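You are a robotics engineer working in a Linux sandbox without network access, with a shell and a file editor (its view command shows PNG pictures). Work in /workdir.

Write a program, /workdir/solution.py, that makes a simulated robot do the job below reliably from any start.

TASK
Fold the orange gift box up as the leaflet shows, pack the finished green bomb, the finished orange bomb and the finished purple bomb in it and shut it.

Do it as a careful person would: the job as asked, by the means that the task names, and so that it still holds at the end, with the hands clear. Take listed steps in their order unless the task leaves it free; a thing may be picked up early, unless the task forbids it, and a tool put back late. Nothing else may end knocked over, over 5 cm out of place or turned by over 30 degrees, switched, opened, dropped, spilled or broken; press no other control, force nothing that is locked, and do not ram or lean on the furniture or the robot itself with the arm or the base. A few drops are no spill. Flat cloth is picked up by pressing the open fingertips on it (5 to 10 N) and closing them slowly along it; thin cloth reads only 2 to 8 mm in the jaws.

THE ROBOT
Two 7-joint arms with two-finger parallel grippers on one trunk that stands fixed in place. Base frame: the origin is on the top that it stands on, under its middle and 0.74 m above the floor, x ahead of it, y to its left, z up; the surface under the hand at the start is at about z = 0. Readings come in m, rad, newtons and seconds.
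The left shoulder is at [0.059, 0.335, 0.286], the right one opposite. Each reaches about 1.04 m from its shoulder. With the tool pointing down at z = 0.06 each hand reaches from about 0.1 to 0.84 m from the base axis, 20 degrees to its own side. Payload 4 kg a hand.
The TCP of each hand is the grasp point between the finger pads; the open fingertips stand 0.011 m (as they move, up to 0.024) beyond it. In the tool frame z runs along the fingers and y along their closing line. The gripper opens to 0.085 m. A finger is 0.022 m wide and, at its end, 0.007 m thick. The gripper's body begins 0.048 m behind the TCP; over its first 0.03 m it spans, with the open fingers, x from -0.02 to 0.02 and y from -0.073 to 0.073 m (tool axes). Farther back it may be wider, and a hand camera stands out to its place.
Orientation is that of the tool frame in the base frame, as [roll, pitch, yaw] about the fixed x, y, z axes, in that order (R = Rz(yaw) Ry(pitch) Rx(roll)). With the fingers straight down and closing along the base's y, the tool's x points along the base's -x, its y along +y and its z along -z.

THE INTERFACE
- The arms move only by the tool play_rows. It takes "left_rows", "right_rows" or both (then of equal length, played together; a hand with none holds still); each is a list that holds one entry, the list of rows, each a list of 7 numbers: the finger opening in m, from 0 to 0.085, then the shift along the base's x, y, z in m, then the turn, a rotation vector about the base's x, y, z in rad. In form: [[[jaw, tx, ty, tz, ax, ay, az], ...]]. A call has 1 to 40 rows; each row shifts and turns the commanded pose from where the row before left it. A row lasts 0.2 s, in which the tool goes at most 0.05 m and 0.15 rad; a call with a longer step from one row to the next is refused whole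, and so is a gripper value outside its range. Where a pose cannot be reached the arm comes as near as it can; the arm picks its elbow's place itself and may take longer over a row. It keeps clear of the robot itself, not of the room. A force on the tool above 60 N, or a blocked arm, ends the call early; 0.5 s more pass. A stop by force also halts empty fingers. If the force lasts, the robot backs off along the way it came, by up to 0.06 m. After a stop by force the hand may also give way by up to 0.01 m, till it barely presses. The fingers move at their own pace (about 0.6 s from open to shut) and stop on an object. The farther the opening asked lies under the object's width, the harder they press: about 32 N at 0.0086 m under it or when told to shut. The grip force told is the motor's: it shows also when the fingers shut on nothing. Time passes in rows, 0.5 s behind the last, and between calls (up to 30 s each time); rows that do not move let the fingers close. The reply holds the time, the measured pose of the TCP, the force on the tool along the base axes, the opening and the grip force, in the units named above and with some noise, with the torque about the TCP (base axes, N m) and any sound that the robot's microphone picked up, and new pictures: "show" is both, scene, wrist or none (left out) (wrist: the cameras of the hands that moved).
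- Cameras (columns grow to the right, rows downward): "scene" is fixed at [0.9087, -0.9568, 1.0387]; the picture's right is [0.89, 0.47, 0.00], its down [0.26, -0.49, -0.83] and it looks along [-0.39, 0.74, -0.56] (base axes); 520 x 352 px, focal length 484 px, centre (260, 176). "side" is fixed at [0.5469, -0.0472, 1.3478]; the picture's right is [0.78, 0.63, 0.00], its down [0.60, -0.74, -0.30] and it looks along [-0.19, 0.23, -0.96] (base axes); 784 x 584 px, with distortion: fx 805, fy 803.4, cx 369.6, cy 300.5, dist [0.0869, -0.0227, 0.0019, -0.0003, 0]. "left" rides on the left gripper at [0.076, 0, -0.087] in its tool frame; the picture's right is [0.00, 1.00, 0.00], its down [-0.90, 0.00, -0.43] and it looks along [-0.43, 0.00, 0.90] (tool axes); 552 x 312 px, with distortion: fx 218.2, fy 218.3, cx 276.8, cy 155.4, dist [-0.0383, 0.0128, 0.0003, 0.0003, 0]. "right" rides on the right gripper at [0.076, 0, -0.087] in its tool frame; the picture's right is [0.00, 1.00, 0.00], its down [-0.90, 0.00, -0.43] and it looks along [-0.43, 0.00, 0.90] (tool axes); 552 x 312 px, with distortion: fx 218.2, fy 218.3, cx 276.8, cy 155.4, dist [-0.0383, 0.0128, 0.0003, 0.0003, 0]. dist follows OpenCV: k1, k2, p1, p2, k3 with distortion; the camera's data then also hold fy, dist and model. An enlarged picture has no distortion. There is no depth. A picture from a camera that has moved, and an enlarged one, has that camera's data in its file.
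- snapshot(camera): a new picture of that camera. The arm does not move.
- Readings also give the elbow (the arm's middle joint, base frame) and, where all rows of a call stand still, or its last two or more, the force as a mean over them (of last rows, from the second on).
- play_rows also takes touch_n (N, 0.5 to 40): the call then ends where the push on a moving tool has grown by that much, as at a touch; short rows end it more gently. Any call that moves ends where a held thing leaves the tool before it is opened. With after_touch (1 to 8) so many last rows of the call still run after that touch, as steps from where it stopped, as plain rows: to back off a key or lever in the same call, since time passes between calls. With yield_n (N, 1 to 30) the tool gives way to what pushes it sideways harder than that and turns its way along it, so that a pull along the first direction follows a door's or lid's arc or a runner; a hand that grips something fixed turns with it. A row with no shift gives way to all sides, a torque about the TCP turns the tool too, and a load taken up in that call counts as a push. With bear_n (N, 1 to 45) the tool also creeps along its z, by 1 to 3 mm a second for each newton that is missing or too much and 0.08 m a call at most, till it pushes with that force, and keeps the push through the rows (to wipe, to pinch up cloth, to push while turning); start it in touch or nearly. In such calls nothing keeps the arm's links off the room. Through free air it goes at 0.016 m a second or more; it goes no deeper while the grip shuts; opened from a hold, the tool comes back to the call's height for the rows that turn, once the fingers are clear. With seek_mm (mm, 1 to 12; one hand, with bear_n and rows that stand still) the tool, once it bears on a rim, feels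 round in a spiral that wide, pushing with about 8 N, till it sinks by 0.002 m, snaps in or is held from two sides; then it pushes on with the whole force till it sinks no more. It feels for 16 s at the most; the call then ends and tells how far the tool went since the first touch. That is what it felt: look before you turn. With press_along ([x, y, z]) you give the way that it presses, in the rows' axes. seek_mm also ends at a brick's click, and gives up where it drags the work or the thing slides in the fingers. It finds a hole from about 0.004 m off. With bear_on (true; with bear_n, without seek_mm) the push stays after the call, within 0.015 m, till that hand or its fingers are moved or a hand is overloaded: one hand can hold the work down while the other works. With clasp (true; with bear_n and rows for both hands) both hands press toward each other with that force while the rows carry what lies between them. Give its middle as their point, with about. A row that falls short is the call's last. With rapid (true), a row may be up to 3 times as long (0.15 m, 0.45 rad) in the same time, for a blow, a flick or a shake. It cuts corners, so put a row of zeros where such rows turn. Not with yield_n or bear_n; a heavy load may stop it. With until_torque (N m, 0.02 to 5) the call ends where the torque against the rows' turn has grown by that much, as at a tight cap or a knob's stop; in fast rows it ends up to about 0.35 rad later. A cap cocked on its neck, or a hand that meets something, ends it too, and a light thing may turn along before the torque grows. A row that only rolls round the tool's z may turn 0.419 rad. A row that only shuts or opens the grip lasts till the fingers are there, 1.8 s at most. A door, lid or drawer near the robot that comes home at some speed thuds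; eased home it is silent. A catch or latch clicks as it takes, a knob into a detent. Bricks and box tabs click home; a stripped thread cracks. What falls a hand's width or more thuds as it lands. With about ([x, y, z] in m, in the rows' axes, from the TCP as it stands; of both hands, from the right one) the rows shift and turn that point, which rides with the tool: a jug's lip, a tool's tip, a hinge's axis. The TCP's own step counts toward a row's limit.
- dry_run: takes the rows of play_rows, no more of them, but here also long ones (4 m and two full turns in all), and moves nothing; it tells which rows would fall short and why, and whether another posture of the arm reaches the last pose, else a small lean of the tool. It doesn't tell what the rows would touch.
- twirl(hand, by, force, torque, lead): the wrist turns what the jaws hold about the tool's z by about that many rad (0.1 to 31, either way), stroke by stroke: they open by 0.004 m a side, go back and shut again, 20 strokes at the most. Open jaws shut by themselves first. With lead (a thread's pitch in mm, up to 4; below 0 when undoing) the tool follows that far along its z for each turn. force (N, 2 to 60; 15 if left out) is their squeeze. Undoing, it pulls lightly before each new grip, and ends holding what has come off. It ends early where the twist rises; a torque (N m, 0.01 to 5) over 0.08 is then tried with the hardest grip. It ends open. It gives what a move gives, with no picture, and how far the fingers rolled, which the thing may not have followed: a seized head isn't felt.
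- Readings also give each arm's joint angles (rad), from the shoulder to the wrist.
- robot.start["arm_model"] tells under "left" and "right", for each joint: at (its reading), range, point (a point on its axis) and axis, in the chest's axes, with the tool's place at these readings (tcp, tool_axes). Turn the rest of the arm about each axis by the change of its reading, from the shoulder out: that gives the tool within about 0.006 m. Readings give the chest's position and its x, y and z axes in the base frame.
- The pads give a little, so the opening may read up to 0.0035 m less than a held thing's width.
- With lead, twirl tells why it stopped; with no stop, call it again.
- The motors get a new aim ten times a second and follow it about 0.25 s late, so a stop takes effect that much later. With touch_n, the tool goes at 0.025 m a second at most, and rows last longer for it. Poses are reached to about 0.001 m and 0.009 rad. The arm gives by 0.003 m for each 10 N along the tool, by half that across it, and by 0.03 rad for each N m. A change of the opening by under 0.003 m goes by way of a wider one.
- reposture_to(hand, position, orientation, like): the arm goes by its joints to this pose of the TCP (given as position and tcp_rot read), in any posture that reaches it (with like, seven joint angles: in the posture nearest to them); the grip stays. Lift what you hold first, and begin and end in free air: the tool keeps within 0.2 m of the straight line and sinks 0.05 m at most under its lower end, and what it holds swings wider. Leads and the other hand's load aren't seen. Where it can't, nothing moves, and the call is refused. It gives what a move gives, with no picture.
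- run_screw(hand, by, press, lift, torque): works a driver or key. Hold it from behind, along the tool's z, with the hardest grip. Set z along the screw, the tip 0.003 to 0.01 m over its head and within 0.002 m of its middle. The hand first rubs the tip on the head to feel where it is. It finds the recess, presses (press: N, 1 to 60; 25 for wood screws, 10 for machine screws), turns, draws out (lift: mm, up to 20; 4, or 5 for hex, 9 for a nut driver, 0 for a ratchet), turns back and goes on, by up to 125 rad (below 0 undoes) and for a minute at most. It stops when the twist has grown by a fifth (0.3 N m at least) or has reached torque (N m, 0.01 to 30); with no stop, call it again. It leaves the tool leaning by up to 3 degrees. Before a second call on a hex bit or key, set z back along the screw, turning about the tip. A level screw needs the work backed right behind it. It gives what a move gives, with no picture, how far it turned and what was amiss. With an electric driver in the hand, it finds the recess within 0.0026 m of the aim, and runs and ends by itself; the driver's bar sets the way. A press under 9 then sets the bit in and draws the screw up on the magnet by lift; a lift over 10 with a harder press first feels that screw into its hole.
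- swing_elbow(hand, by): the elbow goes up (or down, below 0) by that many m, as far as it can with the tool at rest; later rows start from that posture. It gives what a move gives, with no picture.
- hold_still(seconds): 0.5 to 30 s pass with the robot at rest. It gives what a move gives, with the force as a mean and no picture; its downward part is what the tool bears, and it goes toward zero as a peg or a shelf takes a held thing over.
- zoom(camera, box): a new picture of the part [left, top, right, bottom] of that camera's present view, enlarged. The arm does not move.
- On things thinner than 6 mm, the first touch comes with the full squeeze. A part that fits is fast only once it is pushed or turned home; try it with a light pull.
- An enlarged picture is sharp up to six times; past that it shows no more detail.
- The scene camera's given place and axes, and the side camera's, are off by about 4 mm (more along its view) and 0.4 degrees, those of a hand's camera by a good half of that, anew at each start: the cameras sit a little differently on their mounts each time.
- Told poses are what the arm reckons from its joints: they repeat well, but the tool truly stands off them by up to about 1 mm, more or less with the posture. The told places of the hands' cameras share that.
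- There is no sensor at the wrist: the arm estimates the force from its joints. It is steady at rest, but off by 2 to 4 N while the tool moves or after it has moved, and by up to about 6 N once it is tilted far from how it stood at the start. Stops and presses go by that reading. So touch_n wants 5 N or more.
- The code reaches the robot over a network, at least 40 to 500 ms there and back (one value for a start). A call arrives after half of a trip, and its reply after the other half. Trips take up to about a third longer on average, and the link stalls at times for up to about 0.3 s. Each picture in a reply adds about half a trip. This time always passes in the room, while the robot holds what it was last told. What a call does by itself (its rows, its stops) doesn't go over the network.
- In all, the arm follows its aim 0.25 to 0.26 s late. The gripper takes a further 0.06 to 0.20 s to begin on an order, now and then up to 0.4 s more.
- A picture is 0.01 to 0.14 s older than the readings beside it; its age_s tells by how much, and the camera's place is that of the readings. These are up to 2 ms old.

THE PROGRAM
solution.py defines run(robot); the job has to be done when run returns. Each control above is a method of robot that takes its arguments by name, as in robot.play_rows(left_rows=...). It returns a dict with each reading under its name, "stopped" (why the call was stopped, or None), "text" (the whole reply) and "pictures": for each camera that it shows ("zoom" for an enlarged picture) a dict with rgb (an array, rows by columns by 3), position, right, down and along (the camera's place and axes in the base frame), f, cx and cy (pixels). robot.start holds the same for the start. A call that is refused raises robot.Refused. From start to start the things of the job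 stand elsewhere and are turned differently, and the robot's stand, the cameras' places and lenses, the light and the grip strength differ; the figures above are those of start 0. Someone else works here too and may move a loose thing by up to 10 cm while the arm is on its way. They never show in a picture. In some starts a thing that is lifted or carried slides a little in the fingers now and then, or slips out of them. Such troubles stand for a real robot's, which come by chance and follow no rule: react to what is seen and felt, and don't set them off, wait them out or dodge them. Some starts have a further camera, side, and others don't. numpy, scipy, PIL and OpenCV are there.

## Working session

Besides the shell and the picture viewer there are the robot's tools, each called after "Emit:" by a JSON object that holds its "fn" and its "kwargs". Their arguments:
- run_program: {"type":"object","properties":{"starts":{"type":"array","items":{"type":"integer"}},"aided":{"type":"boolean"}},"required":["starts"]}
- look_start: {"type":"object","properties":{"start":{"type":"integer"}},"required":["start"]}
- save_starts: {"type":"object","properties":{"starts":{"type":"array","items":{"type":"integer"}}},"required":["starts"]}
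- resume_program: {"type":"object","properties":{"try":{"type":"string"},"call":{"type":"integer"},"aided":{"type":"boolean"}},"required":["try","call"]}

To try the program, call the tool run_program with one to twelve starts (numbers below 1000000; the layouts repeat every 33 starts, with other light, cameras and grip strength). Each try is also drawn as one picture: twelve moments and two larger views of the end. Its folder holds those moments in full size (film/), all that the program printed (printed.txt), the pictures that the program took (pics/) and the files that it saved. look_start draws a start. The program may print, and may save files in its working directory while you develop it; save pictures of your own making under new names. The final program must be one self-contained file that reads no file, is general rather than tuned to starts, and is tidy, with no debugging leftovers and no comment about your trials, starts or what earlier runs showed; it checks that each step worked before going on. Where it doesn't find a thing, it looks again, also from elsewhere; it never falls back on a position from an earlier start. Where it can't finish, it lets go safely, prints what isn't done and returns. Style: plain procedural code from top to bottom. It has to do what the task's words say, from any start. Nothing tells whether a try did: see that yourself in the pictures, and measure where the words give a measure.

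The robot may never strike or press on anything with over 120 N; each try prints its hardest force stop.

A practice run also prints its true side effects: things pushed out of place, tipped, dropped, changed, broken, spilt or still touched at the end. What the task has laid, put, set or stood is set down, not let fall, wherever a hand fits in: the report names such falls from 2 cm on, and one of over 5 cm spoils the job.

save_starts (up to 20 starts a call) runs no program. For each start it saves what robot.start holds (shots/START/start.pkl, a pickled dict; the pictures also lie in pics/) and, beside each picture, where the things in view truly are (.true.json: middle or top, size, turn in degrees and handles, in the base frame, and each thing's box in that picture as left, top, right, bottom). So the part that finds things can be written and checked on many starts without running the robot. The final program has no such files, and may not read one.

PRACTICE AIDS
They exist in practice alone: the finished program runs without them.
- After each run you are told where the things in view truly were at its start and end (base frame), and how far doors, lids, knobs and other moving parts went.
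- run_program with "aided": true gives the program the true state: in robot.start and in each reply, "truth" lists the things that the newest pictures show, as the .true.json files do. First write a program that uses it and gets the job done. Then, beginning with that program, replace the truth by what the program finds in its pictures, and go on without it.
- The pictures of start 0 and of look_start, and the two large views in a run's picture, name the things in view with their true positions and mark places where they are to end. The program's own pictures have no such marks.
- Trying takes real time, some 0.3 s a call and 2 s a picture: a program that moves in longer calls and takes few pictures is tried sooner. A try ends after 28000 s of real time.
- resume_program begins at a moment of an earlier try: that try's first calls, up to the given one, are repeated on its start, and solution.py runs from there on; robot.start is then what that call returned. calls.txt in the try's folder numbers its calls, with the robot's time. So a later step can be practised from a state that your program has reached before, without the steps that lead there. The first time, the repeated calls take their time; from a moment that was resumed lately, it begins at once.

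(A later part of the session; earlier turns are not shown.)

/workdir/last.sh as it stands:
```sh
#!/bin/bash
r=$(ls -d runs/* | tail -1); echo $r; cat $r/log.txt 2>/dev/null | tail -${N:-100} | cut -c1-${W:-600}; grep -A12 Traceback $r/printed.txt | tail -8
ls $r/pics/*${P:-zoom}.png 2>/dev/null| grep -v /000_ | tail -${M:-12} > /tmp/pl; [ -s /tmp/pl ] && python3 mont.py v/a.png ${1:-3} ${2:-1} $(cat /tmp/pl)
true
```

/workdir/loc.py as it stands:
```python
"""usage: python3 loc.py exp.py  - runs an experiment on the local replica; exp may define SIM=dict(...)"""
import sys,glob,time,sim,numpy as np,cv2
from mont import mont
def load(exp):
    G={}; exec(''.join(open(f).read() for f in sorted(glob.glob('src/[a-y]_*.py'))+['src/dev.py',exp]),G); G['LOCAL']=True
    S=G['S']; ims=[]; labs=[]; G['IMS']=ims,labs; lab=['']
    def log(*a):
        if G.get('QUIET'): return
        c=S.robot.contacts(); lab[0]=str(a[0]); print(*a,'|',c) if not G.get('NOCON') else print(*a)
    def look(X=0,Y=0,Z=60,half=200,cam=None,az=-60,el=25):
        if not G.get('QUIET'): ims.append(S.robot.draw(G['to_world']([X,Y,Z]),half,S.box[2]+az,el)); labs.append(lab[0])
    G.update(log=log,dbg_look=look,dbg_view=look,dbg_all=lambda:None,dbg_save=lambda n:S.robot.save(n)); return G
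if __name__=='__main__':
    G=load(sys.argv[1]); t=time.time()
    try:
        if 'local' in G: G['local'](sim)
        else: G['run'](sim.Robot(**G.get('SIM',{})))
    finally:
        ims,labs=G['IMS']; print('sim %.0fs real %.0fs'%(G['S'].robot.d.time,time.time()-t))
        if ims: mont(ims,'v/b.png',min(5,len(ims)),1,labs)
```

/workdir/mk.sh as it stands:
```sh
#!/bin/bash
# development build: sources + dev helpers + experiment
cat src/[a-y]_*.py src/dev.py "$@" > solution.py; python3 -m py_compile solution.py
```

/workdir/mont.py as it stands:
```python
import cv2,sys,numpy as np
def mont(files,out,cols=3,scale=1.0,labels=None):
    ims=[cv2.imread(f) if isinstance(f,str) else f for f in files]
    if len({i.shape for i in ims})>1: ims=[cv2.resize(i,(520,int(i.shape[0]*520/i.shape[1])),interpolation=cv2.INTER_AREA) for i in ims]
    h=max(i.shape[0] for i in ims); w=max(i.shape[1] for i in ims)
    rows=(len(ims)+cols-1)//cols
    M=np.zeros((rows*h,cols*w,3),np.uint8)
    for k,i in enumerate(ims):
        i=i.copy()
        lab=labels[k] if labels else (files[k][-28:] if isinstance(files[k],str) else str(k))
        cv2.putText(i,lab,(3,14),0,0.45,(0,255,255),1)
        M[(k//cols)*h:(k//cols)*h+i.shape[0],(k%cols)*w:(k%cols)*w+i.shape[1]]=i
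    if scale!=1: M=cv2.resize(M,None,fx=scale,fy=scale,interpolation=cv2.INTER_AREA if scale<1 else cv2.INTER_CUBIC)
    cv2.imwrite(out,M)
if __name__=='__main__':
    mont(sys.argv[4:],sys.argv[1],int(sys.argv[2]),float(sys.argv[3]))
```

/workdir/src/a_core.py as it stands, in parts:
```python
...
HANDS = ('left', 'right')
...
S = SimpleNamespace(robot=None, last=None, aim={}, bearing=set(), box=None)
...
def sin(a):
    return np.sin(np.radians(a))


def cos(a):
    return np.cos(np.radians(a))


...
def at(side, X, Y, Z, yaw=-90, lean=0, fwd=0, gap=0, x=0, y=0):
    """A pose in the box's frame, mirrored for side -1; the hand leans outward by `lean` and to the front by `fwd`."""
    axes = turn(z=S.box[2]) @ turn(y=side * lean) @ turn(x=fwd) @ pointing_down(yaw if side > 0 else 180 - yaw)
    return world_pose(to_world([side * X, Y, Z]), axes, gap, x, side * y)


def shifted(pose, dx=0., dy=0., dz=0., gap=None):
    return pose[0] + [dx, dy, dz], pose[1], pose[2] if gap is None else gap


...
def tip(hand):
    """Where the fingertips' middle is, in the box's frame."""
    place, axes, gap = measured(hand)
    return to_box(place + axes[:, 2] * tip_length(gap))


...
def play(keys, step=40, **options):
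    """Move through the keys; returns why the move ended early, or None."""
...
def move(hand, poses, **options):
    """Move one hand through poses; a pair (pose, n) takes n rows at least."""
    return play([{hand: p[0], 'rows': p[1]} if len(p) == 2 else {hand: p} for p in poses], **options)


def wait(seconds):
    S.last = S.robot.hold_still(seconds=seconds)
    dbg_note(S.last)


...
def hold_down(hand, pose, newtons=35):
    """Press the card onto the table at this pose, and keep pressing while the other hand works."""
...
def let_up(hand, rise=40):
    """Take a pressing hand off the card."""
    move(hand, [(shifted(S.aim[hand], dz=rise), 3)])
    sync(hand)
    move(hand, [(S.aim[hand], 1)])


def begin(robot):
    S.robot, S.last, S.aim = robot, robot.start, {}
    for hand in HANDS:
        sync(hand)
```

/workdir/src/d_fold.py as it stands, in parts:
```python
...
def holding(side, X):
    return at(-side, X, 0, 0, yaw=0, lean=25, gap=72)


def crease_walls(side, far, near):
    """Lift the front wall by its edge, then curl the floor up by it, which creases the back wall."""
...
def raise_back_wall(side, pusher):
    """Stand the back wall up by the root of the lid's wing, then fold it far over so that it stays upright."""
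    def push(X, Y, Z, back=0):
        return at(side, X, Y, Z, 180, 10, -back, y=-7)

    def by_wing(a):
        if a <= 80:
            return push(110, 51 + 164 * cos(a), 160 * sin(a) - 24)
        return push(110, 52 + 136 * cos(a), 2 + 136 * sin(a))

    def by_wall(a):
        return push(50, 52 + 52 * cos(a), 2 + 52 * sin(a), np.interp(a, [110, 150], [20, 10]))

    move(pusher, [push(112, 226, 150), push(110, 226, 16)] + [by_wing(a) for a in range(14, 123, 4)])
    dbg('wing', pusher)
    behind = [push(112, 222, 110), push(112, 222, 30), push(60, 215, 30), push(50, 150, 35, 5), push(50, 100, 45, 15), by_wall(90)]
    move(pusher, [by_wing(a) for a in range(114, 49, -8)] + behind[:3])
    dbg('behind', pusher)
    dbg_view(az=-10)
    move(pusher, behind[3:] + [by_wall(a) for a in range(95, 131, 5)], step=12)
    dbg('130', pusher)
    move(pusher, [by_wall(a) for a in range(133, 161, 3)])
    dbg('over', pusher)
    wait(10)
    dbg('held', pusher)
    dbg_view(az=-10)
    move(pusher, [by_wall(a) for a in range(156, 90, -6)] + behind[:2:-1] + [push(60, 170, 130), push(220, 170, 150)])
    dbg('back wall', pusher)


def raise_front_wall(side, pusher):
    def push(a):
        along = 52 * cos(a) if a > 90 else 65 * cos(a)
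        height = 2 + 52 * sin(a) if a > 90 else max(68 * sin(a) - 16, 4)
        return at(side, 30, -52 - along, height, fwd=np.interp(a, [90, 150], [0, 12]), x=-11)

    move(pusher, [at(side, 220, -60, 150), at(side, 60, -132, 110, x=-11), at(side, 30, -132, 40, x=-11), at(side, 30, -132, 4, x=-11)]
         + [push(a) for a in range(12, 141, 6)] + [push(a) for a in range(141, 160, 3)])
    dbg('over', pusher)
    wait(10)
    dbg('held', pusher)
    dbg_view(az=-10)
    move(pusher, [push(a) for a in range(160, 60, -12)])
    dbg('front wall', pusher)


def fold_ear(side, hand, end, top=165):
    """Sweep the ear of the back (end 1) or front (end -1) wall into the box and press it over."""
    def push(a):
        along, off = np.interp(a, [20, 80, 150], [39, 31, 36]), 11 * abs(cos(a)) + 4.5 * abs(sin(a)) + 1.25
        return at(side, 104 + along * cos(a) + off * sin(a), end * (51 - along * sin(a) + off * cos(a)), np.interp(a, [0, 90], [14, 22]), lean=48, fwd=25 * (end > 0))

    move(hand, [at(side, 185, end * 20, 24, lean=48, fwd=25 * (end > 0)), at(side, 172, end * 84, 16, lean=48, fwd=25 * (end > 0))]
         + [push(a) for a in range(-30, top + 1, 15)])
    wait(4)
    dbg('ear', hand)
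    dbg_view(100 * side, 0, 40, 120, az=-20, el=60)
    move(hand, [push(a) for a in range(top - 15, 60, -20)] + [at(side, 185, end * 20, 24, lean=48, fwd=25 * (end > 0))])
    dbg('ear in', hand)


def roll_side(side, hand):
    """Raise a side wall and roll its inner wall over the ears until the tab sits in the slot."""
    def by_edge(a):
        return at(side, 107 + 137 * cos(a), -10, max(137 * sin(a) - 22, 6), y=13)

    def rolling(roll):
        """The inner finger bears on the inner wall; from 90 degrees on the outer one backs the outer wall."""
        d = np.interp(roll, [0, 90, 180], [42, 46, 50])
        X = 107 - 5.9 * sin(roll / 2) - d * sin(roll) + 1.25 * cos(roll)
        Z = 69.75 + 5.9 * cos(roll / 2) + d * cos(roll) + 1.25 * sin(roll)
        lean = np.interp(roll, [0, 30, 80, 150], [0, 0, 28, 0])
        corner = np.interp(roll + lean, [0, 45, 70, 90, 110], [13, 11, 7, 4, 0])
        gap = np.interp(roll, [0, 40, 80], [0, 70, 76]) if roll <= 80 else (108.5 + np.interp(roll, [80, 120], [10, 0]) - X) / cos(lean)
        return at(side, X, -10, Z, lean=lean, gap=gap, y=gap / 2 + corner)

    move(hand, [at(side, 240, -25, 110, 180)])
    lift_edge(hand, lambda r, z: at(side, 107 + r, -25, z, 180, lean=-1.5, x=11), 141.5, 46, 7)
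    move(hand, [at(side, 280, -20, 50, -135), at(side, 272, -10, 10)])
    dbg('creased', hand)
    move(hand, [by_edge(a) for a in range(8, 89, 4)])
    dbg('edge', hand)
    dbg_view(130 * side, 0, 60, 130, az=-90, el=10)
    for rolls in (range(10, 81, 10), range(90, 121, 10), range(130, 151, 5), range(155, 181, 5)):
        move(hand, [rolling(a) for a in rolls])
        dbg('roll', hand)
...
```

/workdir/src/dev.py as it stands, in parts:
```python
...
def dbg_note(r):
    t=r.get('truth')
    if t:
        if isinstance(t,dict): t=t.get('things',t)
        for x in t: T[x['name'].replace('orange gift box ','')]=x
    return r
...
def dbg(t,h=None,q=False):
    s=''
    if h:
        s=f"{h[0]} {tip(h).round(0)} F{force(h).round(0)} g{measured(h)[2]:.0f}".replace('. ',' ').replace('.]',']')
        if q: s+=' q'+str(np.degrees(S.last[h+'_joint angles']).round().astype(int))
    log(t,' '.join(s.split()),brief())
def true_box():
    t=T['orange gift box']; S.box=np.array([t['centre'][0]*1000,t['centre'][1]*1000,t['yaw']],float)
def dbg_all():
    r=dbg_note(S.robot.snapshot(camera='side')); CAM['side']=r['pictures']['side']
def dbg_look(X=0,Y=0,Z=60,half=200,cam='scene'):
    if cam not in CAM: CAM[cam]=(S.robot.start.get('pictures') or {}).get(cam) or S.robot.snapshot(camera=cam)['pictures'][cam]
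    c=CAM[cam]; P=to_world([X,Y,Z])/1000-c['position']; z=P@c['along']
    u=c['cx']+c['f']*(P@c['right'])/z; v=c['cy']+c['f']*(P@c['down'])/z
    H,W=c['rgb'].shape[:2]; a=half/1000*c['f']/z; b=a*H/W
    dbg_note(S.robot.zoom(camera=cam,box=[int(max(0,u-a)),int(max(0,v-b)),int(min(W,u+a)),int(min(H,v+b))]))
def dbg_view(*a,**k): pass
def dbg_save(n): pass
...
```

```bash
cd /workdir && M=6 ./last.sh 3 0.8 | sed 's/LBE=-1. LFE=-1.//;s/\[344 -188 92\]//'
```

```text
runs/028_start7
pre l [ 70 -94 43] F[2 3 2] g0  BW=78 FW=79  RBE=89 RFE=90
fw88 l [ 71 -70 53] F[-0 -7 -1] g0 [342 -187 92] BW=78 FW=81  RBE=89 RFE=90
     [342 -187 92] BW=78 FW=80  RBE=89 RFE=90
fw93 l [ 71 -68 53] F[ 1 -6 1] g0 [341 -187 93] BW=77 FW=82  RBE=89 RFE=90
     [341 -187 93] BW=77 FW=80  RBE=89 RFE=90
fw98 l [ 71 -63 54] F[ 0 -10 2] g0 [339 -187 95] BW=76 FW=82  RBE=89 RFE=90
     [339 -187 95] BW=76 FW=80  RBE=89 RFE=90
fw98 l [ 71 -61 54] F[ 1 -7 -0] g0 [337 -187 96] BW=76 FW=82  RBE=89 RFE=90
     [337 -187 96] BW=76 FW=80  RBE=89 RFE=90
fw104 l [ 71 -57 53] F[-0 -9 0] g0 [336 -187 97] BW=76 FW=82  RBE=89 RFE=90
     [336 -187 97] BW=76 FW=80  RBE=89 RFE=90
fw104 l [ 71 -55 52] F[-1 -7 3] g0 [334 -187 98] BW=76 FW=82  RBE=89 RFE=90
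     [335 -187 98] BW=76 FW=80  RBE=89 RFE=90
pre l [70 88 42] F[ 2 10 4] g0 [337 -188 96] BW=75 FW=77 L=26  RBE=89 RFE=90 RLW=6
bw88 l [69 67 47] F[2 9 3] g0 [347 -192 90] BW=77 FW=76 L=22  RBE=89 RFE=90
     [348 -192 90] BW=76 FW=76 L=16  RBE=89 RFE=90
bw93 l [71 63 47] F[ 3 10 1] g0 [350 -193 88] BW=77 FW=75 L=22  RBE=89 RFE=90
     [350 -193 88] BW=77 FW=75 L=11  RBE=89 RFE=90
bw98 l [70 59 47] F[ 2 11 3] g0 [352 -193 86] BW=77 FW=75 L=22  RBE=89 RFE=90
     [352 -193 86] BW=77 FW=75 L=10  RBE=89 RFE=90
bw98 l [70 57 46] F[-1 8 1] g0 [353 -194 85] BW=76 FW=75 L=23  RBE=89 RFE=90
     [353 -194 85] BW=77 FW=75 L=10  RBE=89 RFE=90
bw104 l [70 53 46] F[ 1 12 2] g0 [355 -194 84] BW=76 FW=75 L=22  RBE=89 RFE=90
     [355 -194 84] BW=77 FW=75 L=10  RBE=89 RFE=90
bw104 l [70 51 44] F[0 9 3] g0 [356 -194 83] BW=76 FW=75 L=22  RBE=89 RFE=90
     [356 -194 83] BW=78 FW=75 L=10  RBE=89 RFE=90
touched l [269 -24 1] F[0 1 4] g0 [356 -194 83] BW=78 FW=75 L=10  RBE=89 RFE=90
lifted l [250 -26 29] F[0 1 0] g0 [356 -194 83] BW=78 FW=75 L=10  RBE=89 RFE=90
rest l [268 -26 4] F[-1 1 2] g0 [355 -194 83] BW=78 FW=75 L=10  RBE=89 RFE=90
lifted l [214 -25 96] F[ 2 -0 4] g0 [355 -194 83] BW=78 FW=75 L=10  RBE=89 RFE=90
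rest l [268 -25 4] F[ 0 -0 3] g0 [355 -194 83] BW=78 FW=75 L=10  RBE=89 RFE=90
creased l [273 -10 9] F[0 2 2] g0 [355 -194 83] BW=78 FW=75 L=10  RBE=89 RFE=90
edge l [125 -10 115] F[1 1 3] g0 [355 -194 83] BW=78 FW=75 L=10  RBE=89 RFE=90
roll l [ 93 -10 65] F[ 1 -0 3] g76 [355 -194 83] BW=78 FW=75 L=10  RBE=89 RFE=90
roll l [ 86 -12 51] F[ 9 -0 12] g50 [355 -195 83] BW=69 FW=75 L=21  RBE=89 RFE=90 RLW=10
roll l [ 93 -11 30] F[1 1 3] g32 [355 -195 83] BW=72 FW=75 L=8  RBE=89 RFE=90
roll l [105 -11 20] F[-1 -2 3] g9 [355 -195 83] BW=72 FW=75 L=8  RBE=83 RFE=90
pinch l [104 -11 19] F[1 1 1] g3 [355 -195 83] BW=72 FW=75 L=8  RBE=81 RFE=90
[]
off l [105 -10 110] F[0 1 1] g26 [355 -195 83] BW=72 FW=75 L=8  RBE=81 RFE=90
end  [355 -195 83] BW=72 FW=75 L=8  RBE=81 RFE=90
```

```bash
cd /workdir
python3 - <<'E'
s=open('src/d_fold.py').read()
s=s.replace("wait(10)","wait(25)").replace("np.interp(a, [0, 90], [14, 22])","13")
s=s.replace("for a in range(133, 161, 3)]","for a in range(133, 164, 3)]").replace("for a in range(141, 160, 3)]","for a in range(141, 163, 3)]")
open('src/d_fold.py','w').write(s)
E
cat > e9.py <<'E'
def inside(side,hand):
    p=at(-side,50,0,0,lean=5,fwd=15,gap=50); move(hand,[shifted(p,dz=100)]); hold_down(hand,p,40); dbg('hold',hand); dbg_all(); true_box()
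def run(robot):
    begin(robot); dbg_note(robot.start); S.box=np.array([344,-185.5,91.]); L,R=HANDS
    play([{L:at(1,230,80,250),R:at(-1,35,-130,220)}])
    crease_walls(1,L,R); dbg_all(); true_box()
    play([{R:at(-1,160,-100,200),L:at(1,100,100,200,0,20)},{R:shifted(holding(1,175),dz=130),L:at(1,200,200,200)}]); hold_down(R,holding(1,175),42); dbg('hold',R,1)
    raise_back_wall(1,L); dbg_all(); true_box(); dbg_save('bw')
    raise_front_wall(1,L); dbg_all(); true_box(); dbg_save('fw'); dbg_look()
    move(L,[at(1,200,-110,50,lean=48,fwd=15)]); dbg('out',L,1)
    let_up(R); move(R,[at(-1,175,0,100,lean=25,fwd=15,gap=50)]); inside(1,R)
    fold_ear(1,L,1); fold_ear(1,L,-1); dbg_save('ears'); dbg_look(100,0,50,150)
    let_up(R,100); play([{R:at(-1,185,0,100,lean=30,fwd=15),L:at(1,185,-20,110,lean=20,fwd=15)}]); inside(-1,L)
    fold_ear(-1,R,1); fold_ear(-1,R,-1); dbg_save('ears4'); dbg_look(0,0,50,150); dbg_all(); true_box()
    move(R,[at(-1,240,-20,40,lean=20)])
    roll_side(-1,R); dbg_all(); dbg('end'); dbg_look(0,0,50,150)
E
python3 loc.py e9.py | cut -c1-330 | tail -42
```

```text
lifted r [ -41 -111 46] F[ -1 -12 6] g0 [342 -186 91] FW=42 | BW:l+pad=19 BW:l-pad=16 r+pad:table=4 r-pad:table=6 FW:r+pad=10 FW:r-pad=14
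rest r [ -40 -138 3] F[ 0 0 -0] g0 [343 -186 91] FW=18 | FW:r+pad=6 FW:r-pad=7 BW:l+pad=19 BW:l-pad=15
creased r [ -40 -138 3] F[ 0 0 -0] g0 [343 -186 91] FW=18 | 
curled r [-40 -18 133] F[ 1 -4 5] g0 [324 -186 91 t50] BW=50 FW=46 | BW:l+pad=22 BW:l-pad=15 FW:r+pad=2 FW:r-pad=3
uncurled r [ -40 -137 100] F[ 0 -0 -0] g0 [341 -186 91 t18] BW=18 FW=20 | FW:r+pad=2 FW:r-pad=3 BW:l+pad=22 BW:l-pad=14
hold r [-175 0 7] F[ 1 1 38] g75 q[0 0 0 0 0 0 0] [344 -186 91] BW=19 FW=20 | BW:l+pad=18 BW:l-pad=12 LIW:r-pad=20 LIW:r+pad=19
wing l [110 -12 117] F[1 3 0] g0 [350 -187 90 t1] BW=115 FW=20 L=8 LIW=2 LWT=-2 RLW=6 | LIW:r+pad=19 LIW:r-pad=19 RLW:l-fol=9
behind l [ 60 222 30] F[-0 -0 -0] g0 [350 -187 90] BW=59 FW=20 LIW=2 LWT=-2 | LBE:LOW=1 RLW:l-fol=3 LIW:r+pad=18 LIW:r-pad=16
130 l [51 27 42] F[2 6 5] g0 [353 -186 89] BW=113 FW=20 LIW=2 LWT=-2 | LIW:r+pad=18 LIW:r-pad=17 L:l-drv=2 L:l-cpl=2 BW:l-fol=6 BW:l-pad=4
over l [50 9 26] F[-1 -0 25] g0 [353 -186 89] BW=147 FW=20 LBE=-5 RBE=-5 | BW:l-pad=21 BW:l-fol=3 LIW:r+pad=18 LIW:r-pad=16 RBE:ROW=24 RBE:base=45 LBE:base=45 LBE:LOW=24
held l [49 13 23] F[-1 11 19] g0 [349 -187 90] BW=150 FW=20 LBE=-7 RBE=-7 | RBE:base=56 LBE:base=56 BW:l-pad=22 RBE:ROW=28 LBE:LOW=28 LIW:r+pad=18 LIW:r-pad=16
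back wall l [220 177 150] F[ 0 -0 -0] g0 [351 -186 90] BW=91 FW=20 LIW=2 LWT=-2 | RBE:base=55 LBE:base=55 BW:l-pad=21 RBE:ROW=28 LBE:LOW=28 LIW:r+pad=20 LIW:r-pad=19 BW:l-fol=2 L:l-cpl=1
over l [ 31 -13 24] F[ 2 -1 21] g0 [346 -187 91] BW=91 FW=150 LFE=-6 RFE=-6 | LIW:r+pad=17 LIW:r-pad=17 FW:l+pad=15 FW:l-pad=4 RFE:ROW=25 RFE:base=46 LFE:base=46 LFE:LOW=25
held l [ 31 -12 24] F[ 2 2 21] g0 [345 -187 91] BW=91 FW=150 LFE=-6 RFE=-7 | RFE:base=47 LFE:base=47 FW:l+pad=15 FW:l-pad=3 RFE:ROW=25 LFE:LOW=26 LIW:r+pad=17 LIW:r-pad=17
front wall l [ 30 -91 45] F[ 0 -0 -0] g0 [346 -187 91] BW=91 FW=91 LIW=2 LWT=-2 | RFE:base=46 LFE:base=46 FW:l+pad=15 FW:l-pad=8 RFE:ROW=25 LFE:LOW=26 LIW:r+pad=18 LIW:r-pad=18
out l [ 200 -110 50] F[ 0 -0 -0] g0 q[0 0 0 0 0 0 0] [346 -187 91] BW=91 FW=91 LIW=2 LWT=-2 | LIW:r+pad=17 LIW:r-pad=17
hold r [-49 -0 7] F[ 5 1 37] g53 [346 -187 91] BW=91 FW=91 | LIW:r+pad=15 LIW:r-pad=15 base:r+pad=37
ear l [74 28 14] F[ 3 -4 2] g0 [350 -195 90] BW=79 FW=91 RBE=159 | base:r+pad=38 RLW:l+cpl=7 RBE:l+fol=14 L:rcube=3 RBE:ROW=14 RBE:l+pad=15 RBE:base=3
ear in l [185 20 24] F[ 0 -0 -0] g0 [350 -195 90] BW=90 FW=91 RBE=89 | base:r+pad=35 RBE:l+pad=5
ear l [ 74 -28 14] F[3 3 2] g0 [348 -196 90] BW=90 FW=89 RBE=89 RFE=147 | base:r+pad=35 RFE:l+pad=5 RFE:l-pad=3 RFE:ROW=2
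ear in l [185 -20 24] F[ 0 0 -0] g0 [349 -196 90] BW=90 FW=91 RBE=89 RFE=81 | base:r+pad=35 RFE:l+pad=4
hold l [48 0 7] F[-6 1 37] g53 [349 -192 90] BW=91 FW=92 RBE=79 RFE=67 | base:r+pad=27 RFE:l-fol=10 RFE:ROW=5 RBE:l-fol=2 RFE:l-cpl=3 base:l-pad=37
ear r [-73 28 14] F[-2 -4 3] g0 [349 -188 89] BW=84 FW=91 LBE=153 RBE=87 RFE=73 | base:l-pad=37 RFE:l-cpl=1 RBE:l-fol=1 LLW:r-cpl=7 LBE:r-fol=2 RBE:ROW=1 LBE:r-pad=5 LBE:LOW=2
ear in r [-185 20 24] F[-0 -0 -0] g0 [349 -188 89] BW=84 FW=91 LBE=86 RBE=87 RFE=73 | base:l-pad=36 RBE:l-fol=1 LBE:r-pad=4
ear r [-73 -28 14] F[-2 4 2] g0 [349 -185 89] BW=86 FW=85 LBE=86 LFE=156 RBE=87 RFE=77 | base:l-pad=36 RFE:l-cpl=1 RBE:l-fol=1 LFE:r-pad=6 RFE:ROW=1 LFE:base=2
ear in r [-185 -20 24] F[-0 0 -0] g0 [349 -185 89] BW=86 FW=90 LBE=86 LFE=88 RBE=87 RFE=75 | base:l-pad=35 LFE:r-pad=4
touched r [-267 -25 0] F[-0 0 0] g0 [349 -185 89] BW=86 FW=90 LBE=86 LFE=88 RBE=87 RFE=75 | base:l-pad=35 r+pad:table=3 r-pad:table=3
lifted r [-253 -25 29] F[-8 -0 2] g0 [349 -185 89] BW=86 FW=90 LBE=86 LFE=88 LIW=15 LWT=9 RBE=87 RFE=75 | r-pad:table=4 base:l-pad=35 r+pad:table=4 LIW:r+pad=8 LIW:r-pad=8
rest r [-267 -25 4] F[ 0 0 -0] g0 [349 -185 89] BW=86 FW=90 LBE=86 LFE=88 LIW=3 RBE=87 RFE=75 | base:l-pad=35 LIW:r+pad=5 LIW:r-pad=5
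lifted r [-215 -25 96] F[-3 -0 2] g0 [349 -184 89] BW=86 FW=90 LBE=86 LFE=88 LIW=17 LOW=33 LWT=9 RBE=87 RFE=75 | base:l-pad=35 r+pad:table=4 r-pad:table=4 LIW:r+pad=8 LIW:r-pad=8
rest r [-267 -25 4] F[ 0 -0 -0] g0 [349 -184 89] BW=86 FW=90 LBE=86 LFE=88 LIW=4 LOW=12 RBE=87 RFE=75 | base:l-pad=35 RBE:l-fol=1 LIW:r+pad=3 LIW:r-pad=3
creased r [-272 -10 10] F[ 0 0 -0] g0 [349 -185 89] BW=86 FW=90 LBE=86 LFE=88 LIW=4 LOW=12 RBE=87 RFE=75 | base:l-pad=35 RBE:l-fol=1
edge r [-125 -10 115] F[-1 0 -0] g0 [349 -185 89] BW=86 FW=90 LBE=88 LFE=89 LIW=21 LOW=79 LWT=5 RBE=87 RFE=75 | base:l-pad=35 RBE:l-fol=1 LIW:r-fol=16
roll r [-93 -10 66] F[-2 -0 2] g76 [349 -185 89] BW=86 FW=90 LBE=90 LFE=90 LIW=33 LOW=91 LWT=45 RBE=87 RFE=75 | base:l-pad=35 LFE:LOW=2 RBE:l-fol=1 LBE:LOW=3 LIW:r-fol=2 LIW:r-pad=3
roll r [-85 -10 46] F[-1 0 3] g50 [349 -185 89] BW=86 FW=90 LBE=90 LFE=90 LIW=46 LOW=90 LWT=72 RBE=87 RFE=75 | base:l-pad=35 LFE:LOW=1 RBE:l-fol=1 LBE:LOW=2 LIW:r-pad=3 LBE:LWT=3 FW:LWT=2
roll r [-92 -10 31] F[0 0 3] g34 [349 -185 89] BW=86 FW=90 LBE=89 LFE=89 LIW=74 LOW=88 LWT=75 RBE=87 RFE=75 | base:l-pad=35 FW:LWT=2 LFE:LOW=1 RBE:l-fol=1 LBE:LOW=1 LBE:LWT=3 LIW:r-pad=2 LBE:LIW=1 LOW:r+pad=2
roll r [-103 -10 21] F[2 0 2] g10 [349 -185 89] BW=86 FW=90 LBE=89 LFE=89 LIW=92 LOW=89 LWT=87 RBE=87 RFE=75 | base:l-pad=35 LFE:LOW=1 RBE:l-fol=1 LBE:LOW=1 LBE:LIW=8 LOW:r+pad=2 LIW:r-pad=3 LBE:LWT=7 LFE:LIW=11 FW:LWT=58
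pinch r [-104 -10 20] F[-1 0 4] g8 [349 -185 89] BW=86 FW=90 LBE=89 LFE=89 LIW=94 LOW=89 LWT=87 RBE=87 RFE=75 | base:l-pad=35 FW:LWT=75 LFE:LOW=1 LFE:LIW=18 LBE:LOW=1 LBE:LWT=8 LBE:LIW=17 LOW:r+pad=36 LIW:r-pad=37
[] | 
off r [-104 -10 110] F[-0 0 -0] g26 [349 -185 89] BW=86 FW=90 LBE=89 LFE=89 LIW=90 LOW=89 LWT=86 RBE=87 RFE=75 | base:l-pad=35 FW:LWT=72 LFE:LOW=1 LFE:LIW=14 LBE:LWT=7 LBE:LIW=12 LOW:r+pad=5 LIW:r-pad=5
end  [349 -185 89] BW=86 FW=90 LBE=89 LFE=89 LIW=90 LOW=89 LWT=86 RBE=87 RFE=75 | 
sim 239s real 24s
```

```bash
cd /workdir && python3 - <<'E'
s=open('src/d_fold.py').read()
a=s.index("def fold_ear"); b=s.index("def roll_side")
s=s[:a]+'''def fold_ear(side, hand, end, top=165):
    """Sweep the ear of the back (end 1) or front (end -1) wall into the box and press it over."""
    def pose(X, Y, fwd):
        return at(side, X, end * Y, 13, lean=50, fwd=fwd if end > 0 else 0)

    def push(a):
        along, off = np.interp(a, [-30, 0, 30, 80, 150], [45, 40, 38, 31, 36]), 11 * abs(cos(a)) + 4.5 * abs(sin(a)) + 1.25
        return pose(104 + along * cos(a) + off * sin(a), 51 - along * sin(a) + off * cos(a), np.interp(a, [0, 60], [30, 22]))

    move(hand, [pose(185, 20, 22), pose(174, 86, 30)] + [push(a) for a in range(-30, top + 1, 15)])
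    wait(8)
    dbg('ear', hand)
    dbg_view(100 * side, 0, 40, 120, az=-20, el=60)
    move(hand, [push(a) for a in range(top - 15, 60, -20)] + [pose(185, 20, 22)])
    dbg('ear in', hand)


'''+s[b:]
s=s.replace("[0, 30, 80, 150], [0, 0, 28, 0])","[0, 30, 80, 145, 175], [0, 0, 28, 8, 0])").replace("107 + r, -25, z","107 + r, -22, z")
open('src/d_fold.py','w').write(s)
E
cat > e9.py <<'E'
def inside(side,hand,X,gap,lean,Y=-4):
    p=at(-side,X,Y,0,lean=lean,fwd=10,gap=gap); move(hand,[shifted(p,dz=100 if tip(hand)[2]>60 else 20)]); hold_down(hand,p,42); dbg('hold',hand); dbg_all(); true_box()
def run(robot):
    begin(robot); dbg_note(robot.start); S.box=np.array([344,-185.5,91.]); L,R=HANDS
    play([{L:at(1,230,80,250),R:at(-1,35,-130,220)}])
    crease_walls(1,L,R); dbg_all(); true_box()
    play([{R:at(-1,160,-100,200),L:at(1,100,100,200,0,20)},{R:shifted(holding(1,175),dz=130),L:at(1,200,200,200)}]); hold_down(R,holding(1,175),42); dbg('hold',R,1)
    raise_back_wall(1,L); dbg_all(); true_box(); dbg_save('bw')
    raise_front_wall(1,L); dbg_all(); true_box(); dbg_save('fw'); dbg_look()
    move(L,[at(1,200,-110,50,lean=48,fwd=15)]); dbg('out',L,1)
    let_up(R); move(R,[at(-1,175,0,100,lean=25,fwd=15,gap=50)]); inside(1,R,20,66,0)
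    fold_ear(1,L,1); true_box(); fold_ear(1,L,-1); dbg_save('ears'); dbg_look(100,0,50,150)
    let_up(R,100); play([{R:at(-1,185,0,100,lean=30,fwd=15),L:at(1,185,-20,110,lean=20,fwd=15)}]); inside(-1,L,20,66,0)
    fold_ear(-1,R,1); true_box(); fold_ear(-1,R,-1); dbg_save('ears4'); dbg_look(0,0,50,150); dbg_all(); true_box()
    move(R,[at(-1,240,-20,40,lean=20)]); let_up(L,25); inside(-1,L,36,16,4)
    roll_side(-1,R); dbg_all(); dbg('end'); dbg_look(0,0,50,150)
    let_up(L,100); move(L,[at(1,200,-20,120)]); inside(1,R,36,16,4)
    roll_side(1,L); dbg_all(); dbg('end'); dbg_look(0,0,50,150); dbg_save('rolled')
E
python3 loc.py e9.py | cut -c1-330 | tail -42 | grep -v "^rest\|^touched\|^lifted\|^creased" | sed 's/base:[lr].pad=[0-9]*//g'
```

```text
ear l [73 28 13] F[ 1 -3 1] g0 [347 -187 89] BW=82 FW=91 RBE=163 |   RBE:l+fol=15 L:rcube=3 RBE:ROW=20 RBE:l+pad=11 RBE:base=3
ear in l [185 20 13] F[ 0 -0 -0] g0 [347 -187 89] BW=92 FW=91 RBE=94 |   RBE:l+pad=4
ear l [ 73 -28 13] F[1 3 1] g0 [347 -188 89] BW=92 FW=85 RBE=94 RFE=160 |   RFE:l+pad=8 RFE:ROW=2 RFE:base=3
ear in l [185 -20 13] F[ 0 0 -0] g0 [346 -188 89] BW=92 FW=91 RBE=94 RFE=92 |   RFE:l+pad=4
hold l [20 -4 5] F[-1 1 39] g67 [346 -188 89] BW=92 FW=91 RBE=94 RFE=92 |    
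ear r [-73 28 14] F[-1 -4 3] g0 [347 -184 90] BW=84 FW=91 LBE=155 RBE=94 RFE=92 |   LBE:r-fol=3 RBE:base=2 LBE:r-pad=5 LBE:LOW=2 LBE:base=2
ear in r [-185 20 13] F[-0 -0 -0] g0 [347 -184 90] BW=92 FW=91 LBE=89 RBE=94 RFE=92 |   LBE:r-pad=4
ear r [-73 -28 14] F[-1 3 2] g0 [347 -181 90] BW=92 FW=85 LBE=89 LFE=159 RBE=94 RFE=92 |   LFE:r-pad=8 RFE:base=1 LFE:base=2
ear in r [-185 -20 13] F[-0 0 -0] g0 [347 -182 90] BW=92 FW=91 LBE=89 LFE=91 RBE=94 RFE=92 |   LFE:r-pad=4
hold l [36 -4 5] F[-0 0 39] g15 [347 -182 90] BW=92 FW=91 LBE=89 LFE=91 RBE=94 RFE=92 |  
edge r [-125 -10 115] F[-1 -0 -0] g0 [347 -180 90] BW=91 FW=91 LBE=89 LFE=91 LIW=21 LOW=79 LWT=5 RBE=94 RFE=92 |  LIW:r-fol=17
roll r [-93 -10 66] F[-2 -0 2] g76 [347 -180 90] BW=91 FW=91 LBE=89 LFE=91 LIW=57 LOW=85 LWT=29 RBE=94 RFE=92 |  LIW:r-fol=2 LLW:LWT=13 LIW:r-pad=4
roll r [-85 -10 45] F[-1 0 4] g52 [347 -180 90] BW=91 FW=91 LBE=89 LFE=91 LIW=71 LOW=85 LWT=50 RBE=94 RFE=92 |  LLW:LWT=5 LIW:r-pad=2 LOW:r+pad=3
roll r [-91 -10 29] F[3 0 1] g35 [347 -180 90] BW=91 FW=91 LBE=89 LFE=90 LIW=88 LOW=87 LWT=60 RBE=94 RFE=92 |  LLW:LWT=3 LIW:LLW=4 LIW:r-pad=4 LOW:r+pad=4 LFE:LIW=6 LBE:LIW=6
roll r [-103 -10 19] F[ 4 0 -1] g11 [347 -181 90] BW=91 FW=90 LBE=89 LFE=90 LIW=93 LOW=90 LWT=85 RBE=94 RFE=92 |  FW:LIW=1 LFE:LIW=10 LBE:LIW=11 LLW:LWT=17 LIW:LLW=1 LIW:r-pad=5 BW:LWT=83 FW:LWT=28
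pinch r [-104 -10 19] F[ 1 -0 1] g8 [347 -181 90] BW=91 FW=90 LBE=89 LFE=89 LIW=96 LOW=90 LWT=85 RBE=94 RFE=92 |  FW:LWT=34 LFE:LIW=5 BW:LWT=96 LBE:LIW=2 LIW:r-pad=35 LOW:r+pad=34
[] | 
off r [-104 -10 110] F[-0 0 -0] g26 [347 -181 90] BW=91 FW=91 LBE=89 LFE=90 LIW=90 LOW=89 LWT=84 RBE=94 RFE=92 |  FW:LWT=33 LFE:LIW=2 BW:LWT=93 LBE:LIW=2 LOW:r+pad=4 LIW:r-pad=5
end  [347 -181 90] BW=91 FW=91 LBE=89 LFE=90 LIW=90 LOW=89 LWT=84 RBE=94 RFE=92 | 
hold r [-36 -4 5] F[ 0 0 39] g15 [347 -181 90] BW=91 FW=91 LBE=89 LFE=90 LIW=90 LOW=89 LWT=84 RBE=94 RFE=92 |  FW:LWT=14 BW:LWT=64 
edge l [125 -10 115] F[ 1 -0 -0] g0 [348 -182 90] BW=91 FW=91 LBE=89 LFE=90 LIW=90 LOW=89 LWT=84 RBE=94 RFE=92 RIW=20 ROW=79 RWT=5 |  FW:LWT=13 FW:LIW=1 LFE:LIW=1 BW:LWT=63 BW:LIW=1 RIW:l+fol=15
roll l [ 93 -10 66] F[ 2 -0 2] g76 [348 -182 90] BW=91 FW=91 LBE=89 LFE=90 LIW=90 LOW=89 LWT=84 RBE=94 RFE=92 RIW=57 ROW=85 RWT=29 |  FW:LWT=13 FW:LIW=1 LFE:LIW=1 BW:LWT=64 BW:LIW=1 RIW:l+fol=2 RIW:RLW=2 RLW:RWT=8 RIW:l+pad=4
roll l [ 85 -10 45] F[1 0 4] g52 [348 -182 90] BW=91 FW=91 LBE=89 LFE=90 LIW=90 LOW=89 LWT=84 RBE=94 RFE=92 RIW=71 ROW=85 RWT=49 |  FW:LWT=14 FW:LIW=1 BW:LWT=64 BW:LIW=1 RLW:RWT=6 RIW:l+pad=2 ROW:l-pad=3
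roll l [ 91 -10 29] F[-3 0 1] g35 [348 -182 90] BW=91 FW=91 LBE=89 LFE=90 LIW=90 LOW=89 LWT=84 RBE=90 RFE=90 RIW=88 ROW=87 RWT=60 |  FW:LWT=14 FW:LIW=1 BW:LWT=64 RLW:RWT=3 RIW:RLW=1 ROW:l-pad=3 RIW:l+pad=4 RBE:RIW=5 RFE:RIW=5
roll l [103 -10 19] F[-4 0 -1] g11 [348 -182 90] BW=91 FW=91 LBE=89 LFE=90 LIW=90 LOW=89 LWT=84 RBE=90 RFE=90 RIW=93 ROW=90 RWT=85 |  FW:LWT=13 FW:LIW=1 RFE:RIW=9 BW:LWT=64 RBE:RIW=11 RLW:RWT=17 RIW:RLW=1 RIW:l+pad=5 BW:RWT=83 FW:RWT=27
pinch l [104 -10 19] F[-0 0 1] g7 [348 -182 90] BW=91 FW=91 LBE=89 LFE=90 LIW=90 LOW=89 LWT=84 RBE=89 RFE=89 RIW=95 ROW=89 RWT=85 |  FW:RWT=32 FW:RIW=1 FW:LWT=13 RFE:RIW=5 BW:RWT=96 BW:LWT=64 RBE:RIW=6 RIW:l+pad=35 ROW:l-pad=33
[] | 
off l [104 -10 110] F[-0 0 -0] g26 [348 -182 90] BW=91 FW=91 LBE=89 LFE=90 LIW=90 LOW=89 LWT=84 RBE=90 RFE=90 RIW=90 ROW=89 RWT=84 |  FW:RWT=29 FW:RIW=1 FW:LWT=13 RFE:RIW=7 BW:RWT=92 BW:LWT=64 RBE:RIW=8 ROW:l-pad=5 RIW:l+pad=6
end  [348 -182 90] BW=91 FW=91 LBE=89 LFE=90 LIW=90 LOW=89 LWT=84 RBE=90 RFE=90 RIW=90 ROW=89 RWT=84 | 
sim 308s real 31s
```

```bash
cd /workdir && ./mk.sh e9.py
```

```text
(no output)
```

Emit:
{"fn": "run_program", "kwargs": {"starts": [7], "aided": true}}

```text
start 7: the program ran to its end; ended at 330 s after 116 calls; force stops 0; side effects: giftbox is still touched; giftbox left inner is still touched; picture: runs/029_start7/film.png
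truly, at the start (base frame, m): orange gift box middle [0.344, -0.185, 0.001], turned 91.0 degrees; finished green bomb middle [0.198, 0.213, 0.038], turned -178.0 degrees; orange gift box inside top [0.34, -0.185, 0.003], turned 91.0 degrees; finished orange bomb middle [0.185, 0.124, 0.038], turned 160.0 degrees; finished purple bomb middle [0.173, 0.035, 0.038], turned 177.0 degrees; orange gift box front wall middle [0.429, -0.184, 0.001], turned to 0.0 degrees (shut 90.0, open 0.0); orange gift box left front ear middle [0.429, -0.311, 0.001], turned to -0.0 degrees (shut 90.0, open 0.0); orange gift box left outer wall middle [0.346, -0.327, 0.001], turned to -0.0 degrees (shut 90.0, open 0.0); orange gift box back wall middle [0.258, -0.187, 0.001], turned to -0.0 degrees (shut 90.0, open 0.0); orange gift box right front ear middle [0.426, -0.057, 0.001], turned to -0.0 degrees (shut 90.0, open 0.0); orange gift box left wall top middle [0.346, -0.364, 0.001], turned to -0.0 degrees (shut 90.0, open 0.0); orange gift box left back ear middle [0.262, -0.313, 0.001], turned to 0.0 degrees (shut 90.0, open 0.0); orange gift box right outer wall middle [0.342, -0.044, 0.001], turned to -0.0 degrees (shut 90.0, open 0.0); orange gift box right inner wall middle [0.341, 0.029, 0.001], turned to -0.0 degrees (shut 90.0, open 0.0); orange gift box left inner wall middle [0.347, -0.4, 0.001], turned to -0.0 degrees (shut 90.0, open 0.0); orange gift box right wall top middle [0.341, -0.007, 0.001], turned to -0.0 degrees (shut 90.0, open 0.0)
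truly, at the end (base frame, m): orange gift box middle [0.358, -0.111, 0.001], turned 88.0 degrees; finished green bomb middle [0.198, 0.213, 0.038], turned -178.0 degrees; orange gift box inside top [0.354, -0.111, 0.003], turned 88.0 degrees; finished orange bomb middle [0.185, 0.124, 0.038], turned 160.0 degrees; finished purple bomb middle [0.173, 0.035, 0.038], turned 177.0 degrees; orange gift box right wall top middle [0.362, -0.006, 0.07], turned to 78.4 degrees (shut 90.0, open 0.0); orange gift box front wall middle [0.412, -0.113, 0.035], turned to 84.2 degrees (shut 90.0, open 0.0); orange gift box back wall middle [0.302, -0.108, 0.035], turned to 83.3 degrees (shut 90.0, open 0.0); orange gift box right lid wing middle [0.298, 0.015, 0.119], turned to 1.0 degrees (shut 90.0, open 0.0); orange gift box left inner wall middle [0.352, -0.243, 0.053], turned to 8.7 degrees (shut 90.0, open 0.0); orange gift box left outer wall middle [0.352, -0.248, 0.018], turned to 28.9 degrees (shut 90.0, open 0.0); orange gift box right inner wall middle [0.362, -0.01, 0.038], turned to 100.9 degrees (shut 90.0, open 0.0); orange gift box right outer wall middle [0.362, -0.003, 0.036], turned to 89.6 degrees (shut 90.0, open 0.0); orange gift box left front ear middle [0.42, -0.236, 0.032], turned to -34.2 degrees (shut 90.0, open 0.0); orange gift box right front ear middle [0.394, -0.008, 0.036], turned to 89.4 degrees (shut 90.0, open 0.0); orange gift box right back ear middle [0.329, -0.005, 0.036], turned to 89.4 degrees (shut 90.0, open 0.0)
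truly, parts that move: orange gift box front wall turns from 90 (shut) to 0 (open) degrees: 0 at the start, 0 to 158.8 on the way, 84.2 at the end; orange gift box left front ear turns from 90 (shut) to 0 (open) degrees: -0 at the start, -61.1 to -0 on the way, -34.2 at the end; orange gift box left outer wall turns from 90 (shut) to 0 (open) degrees: -0 at the start, -0.1 to 94 on the way, 28.9 at the end; orange gift box back wall turns from 90 (shut) to 0 (open) degrees: -0 at the start, -0 to 158.3 on the way, 83.3 at the end; orange gift box right front ear turns from 90 (shut) to 0 (open) degrees: -0 at the start, -61.1 to 160.7 on the way, 89.4 at the end; orange gift box left wall top turns from 90 (shut) to 0 (open) degrees: -0 at the start, -1.9 to 154.8 on the way, 115.8 at the end; orange gift box left back ear turns from 90 (shut) to 0 (open) degrees: 0 at the start, -60.5 to 0.3 on the way, -33.7 at the end; orange gift box right outer wall turns from 90 (shut) to 0 (open) degrees: -0 at the start, -0 to 91 on the way, 89.6 at the end
```

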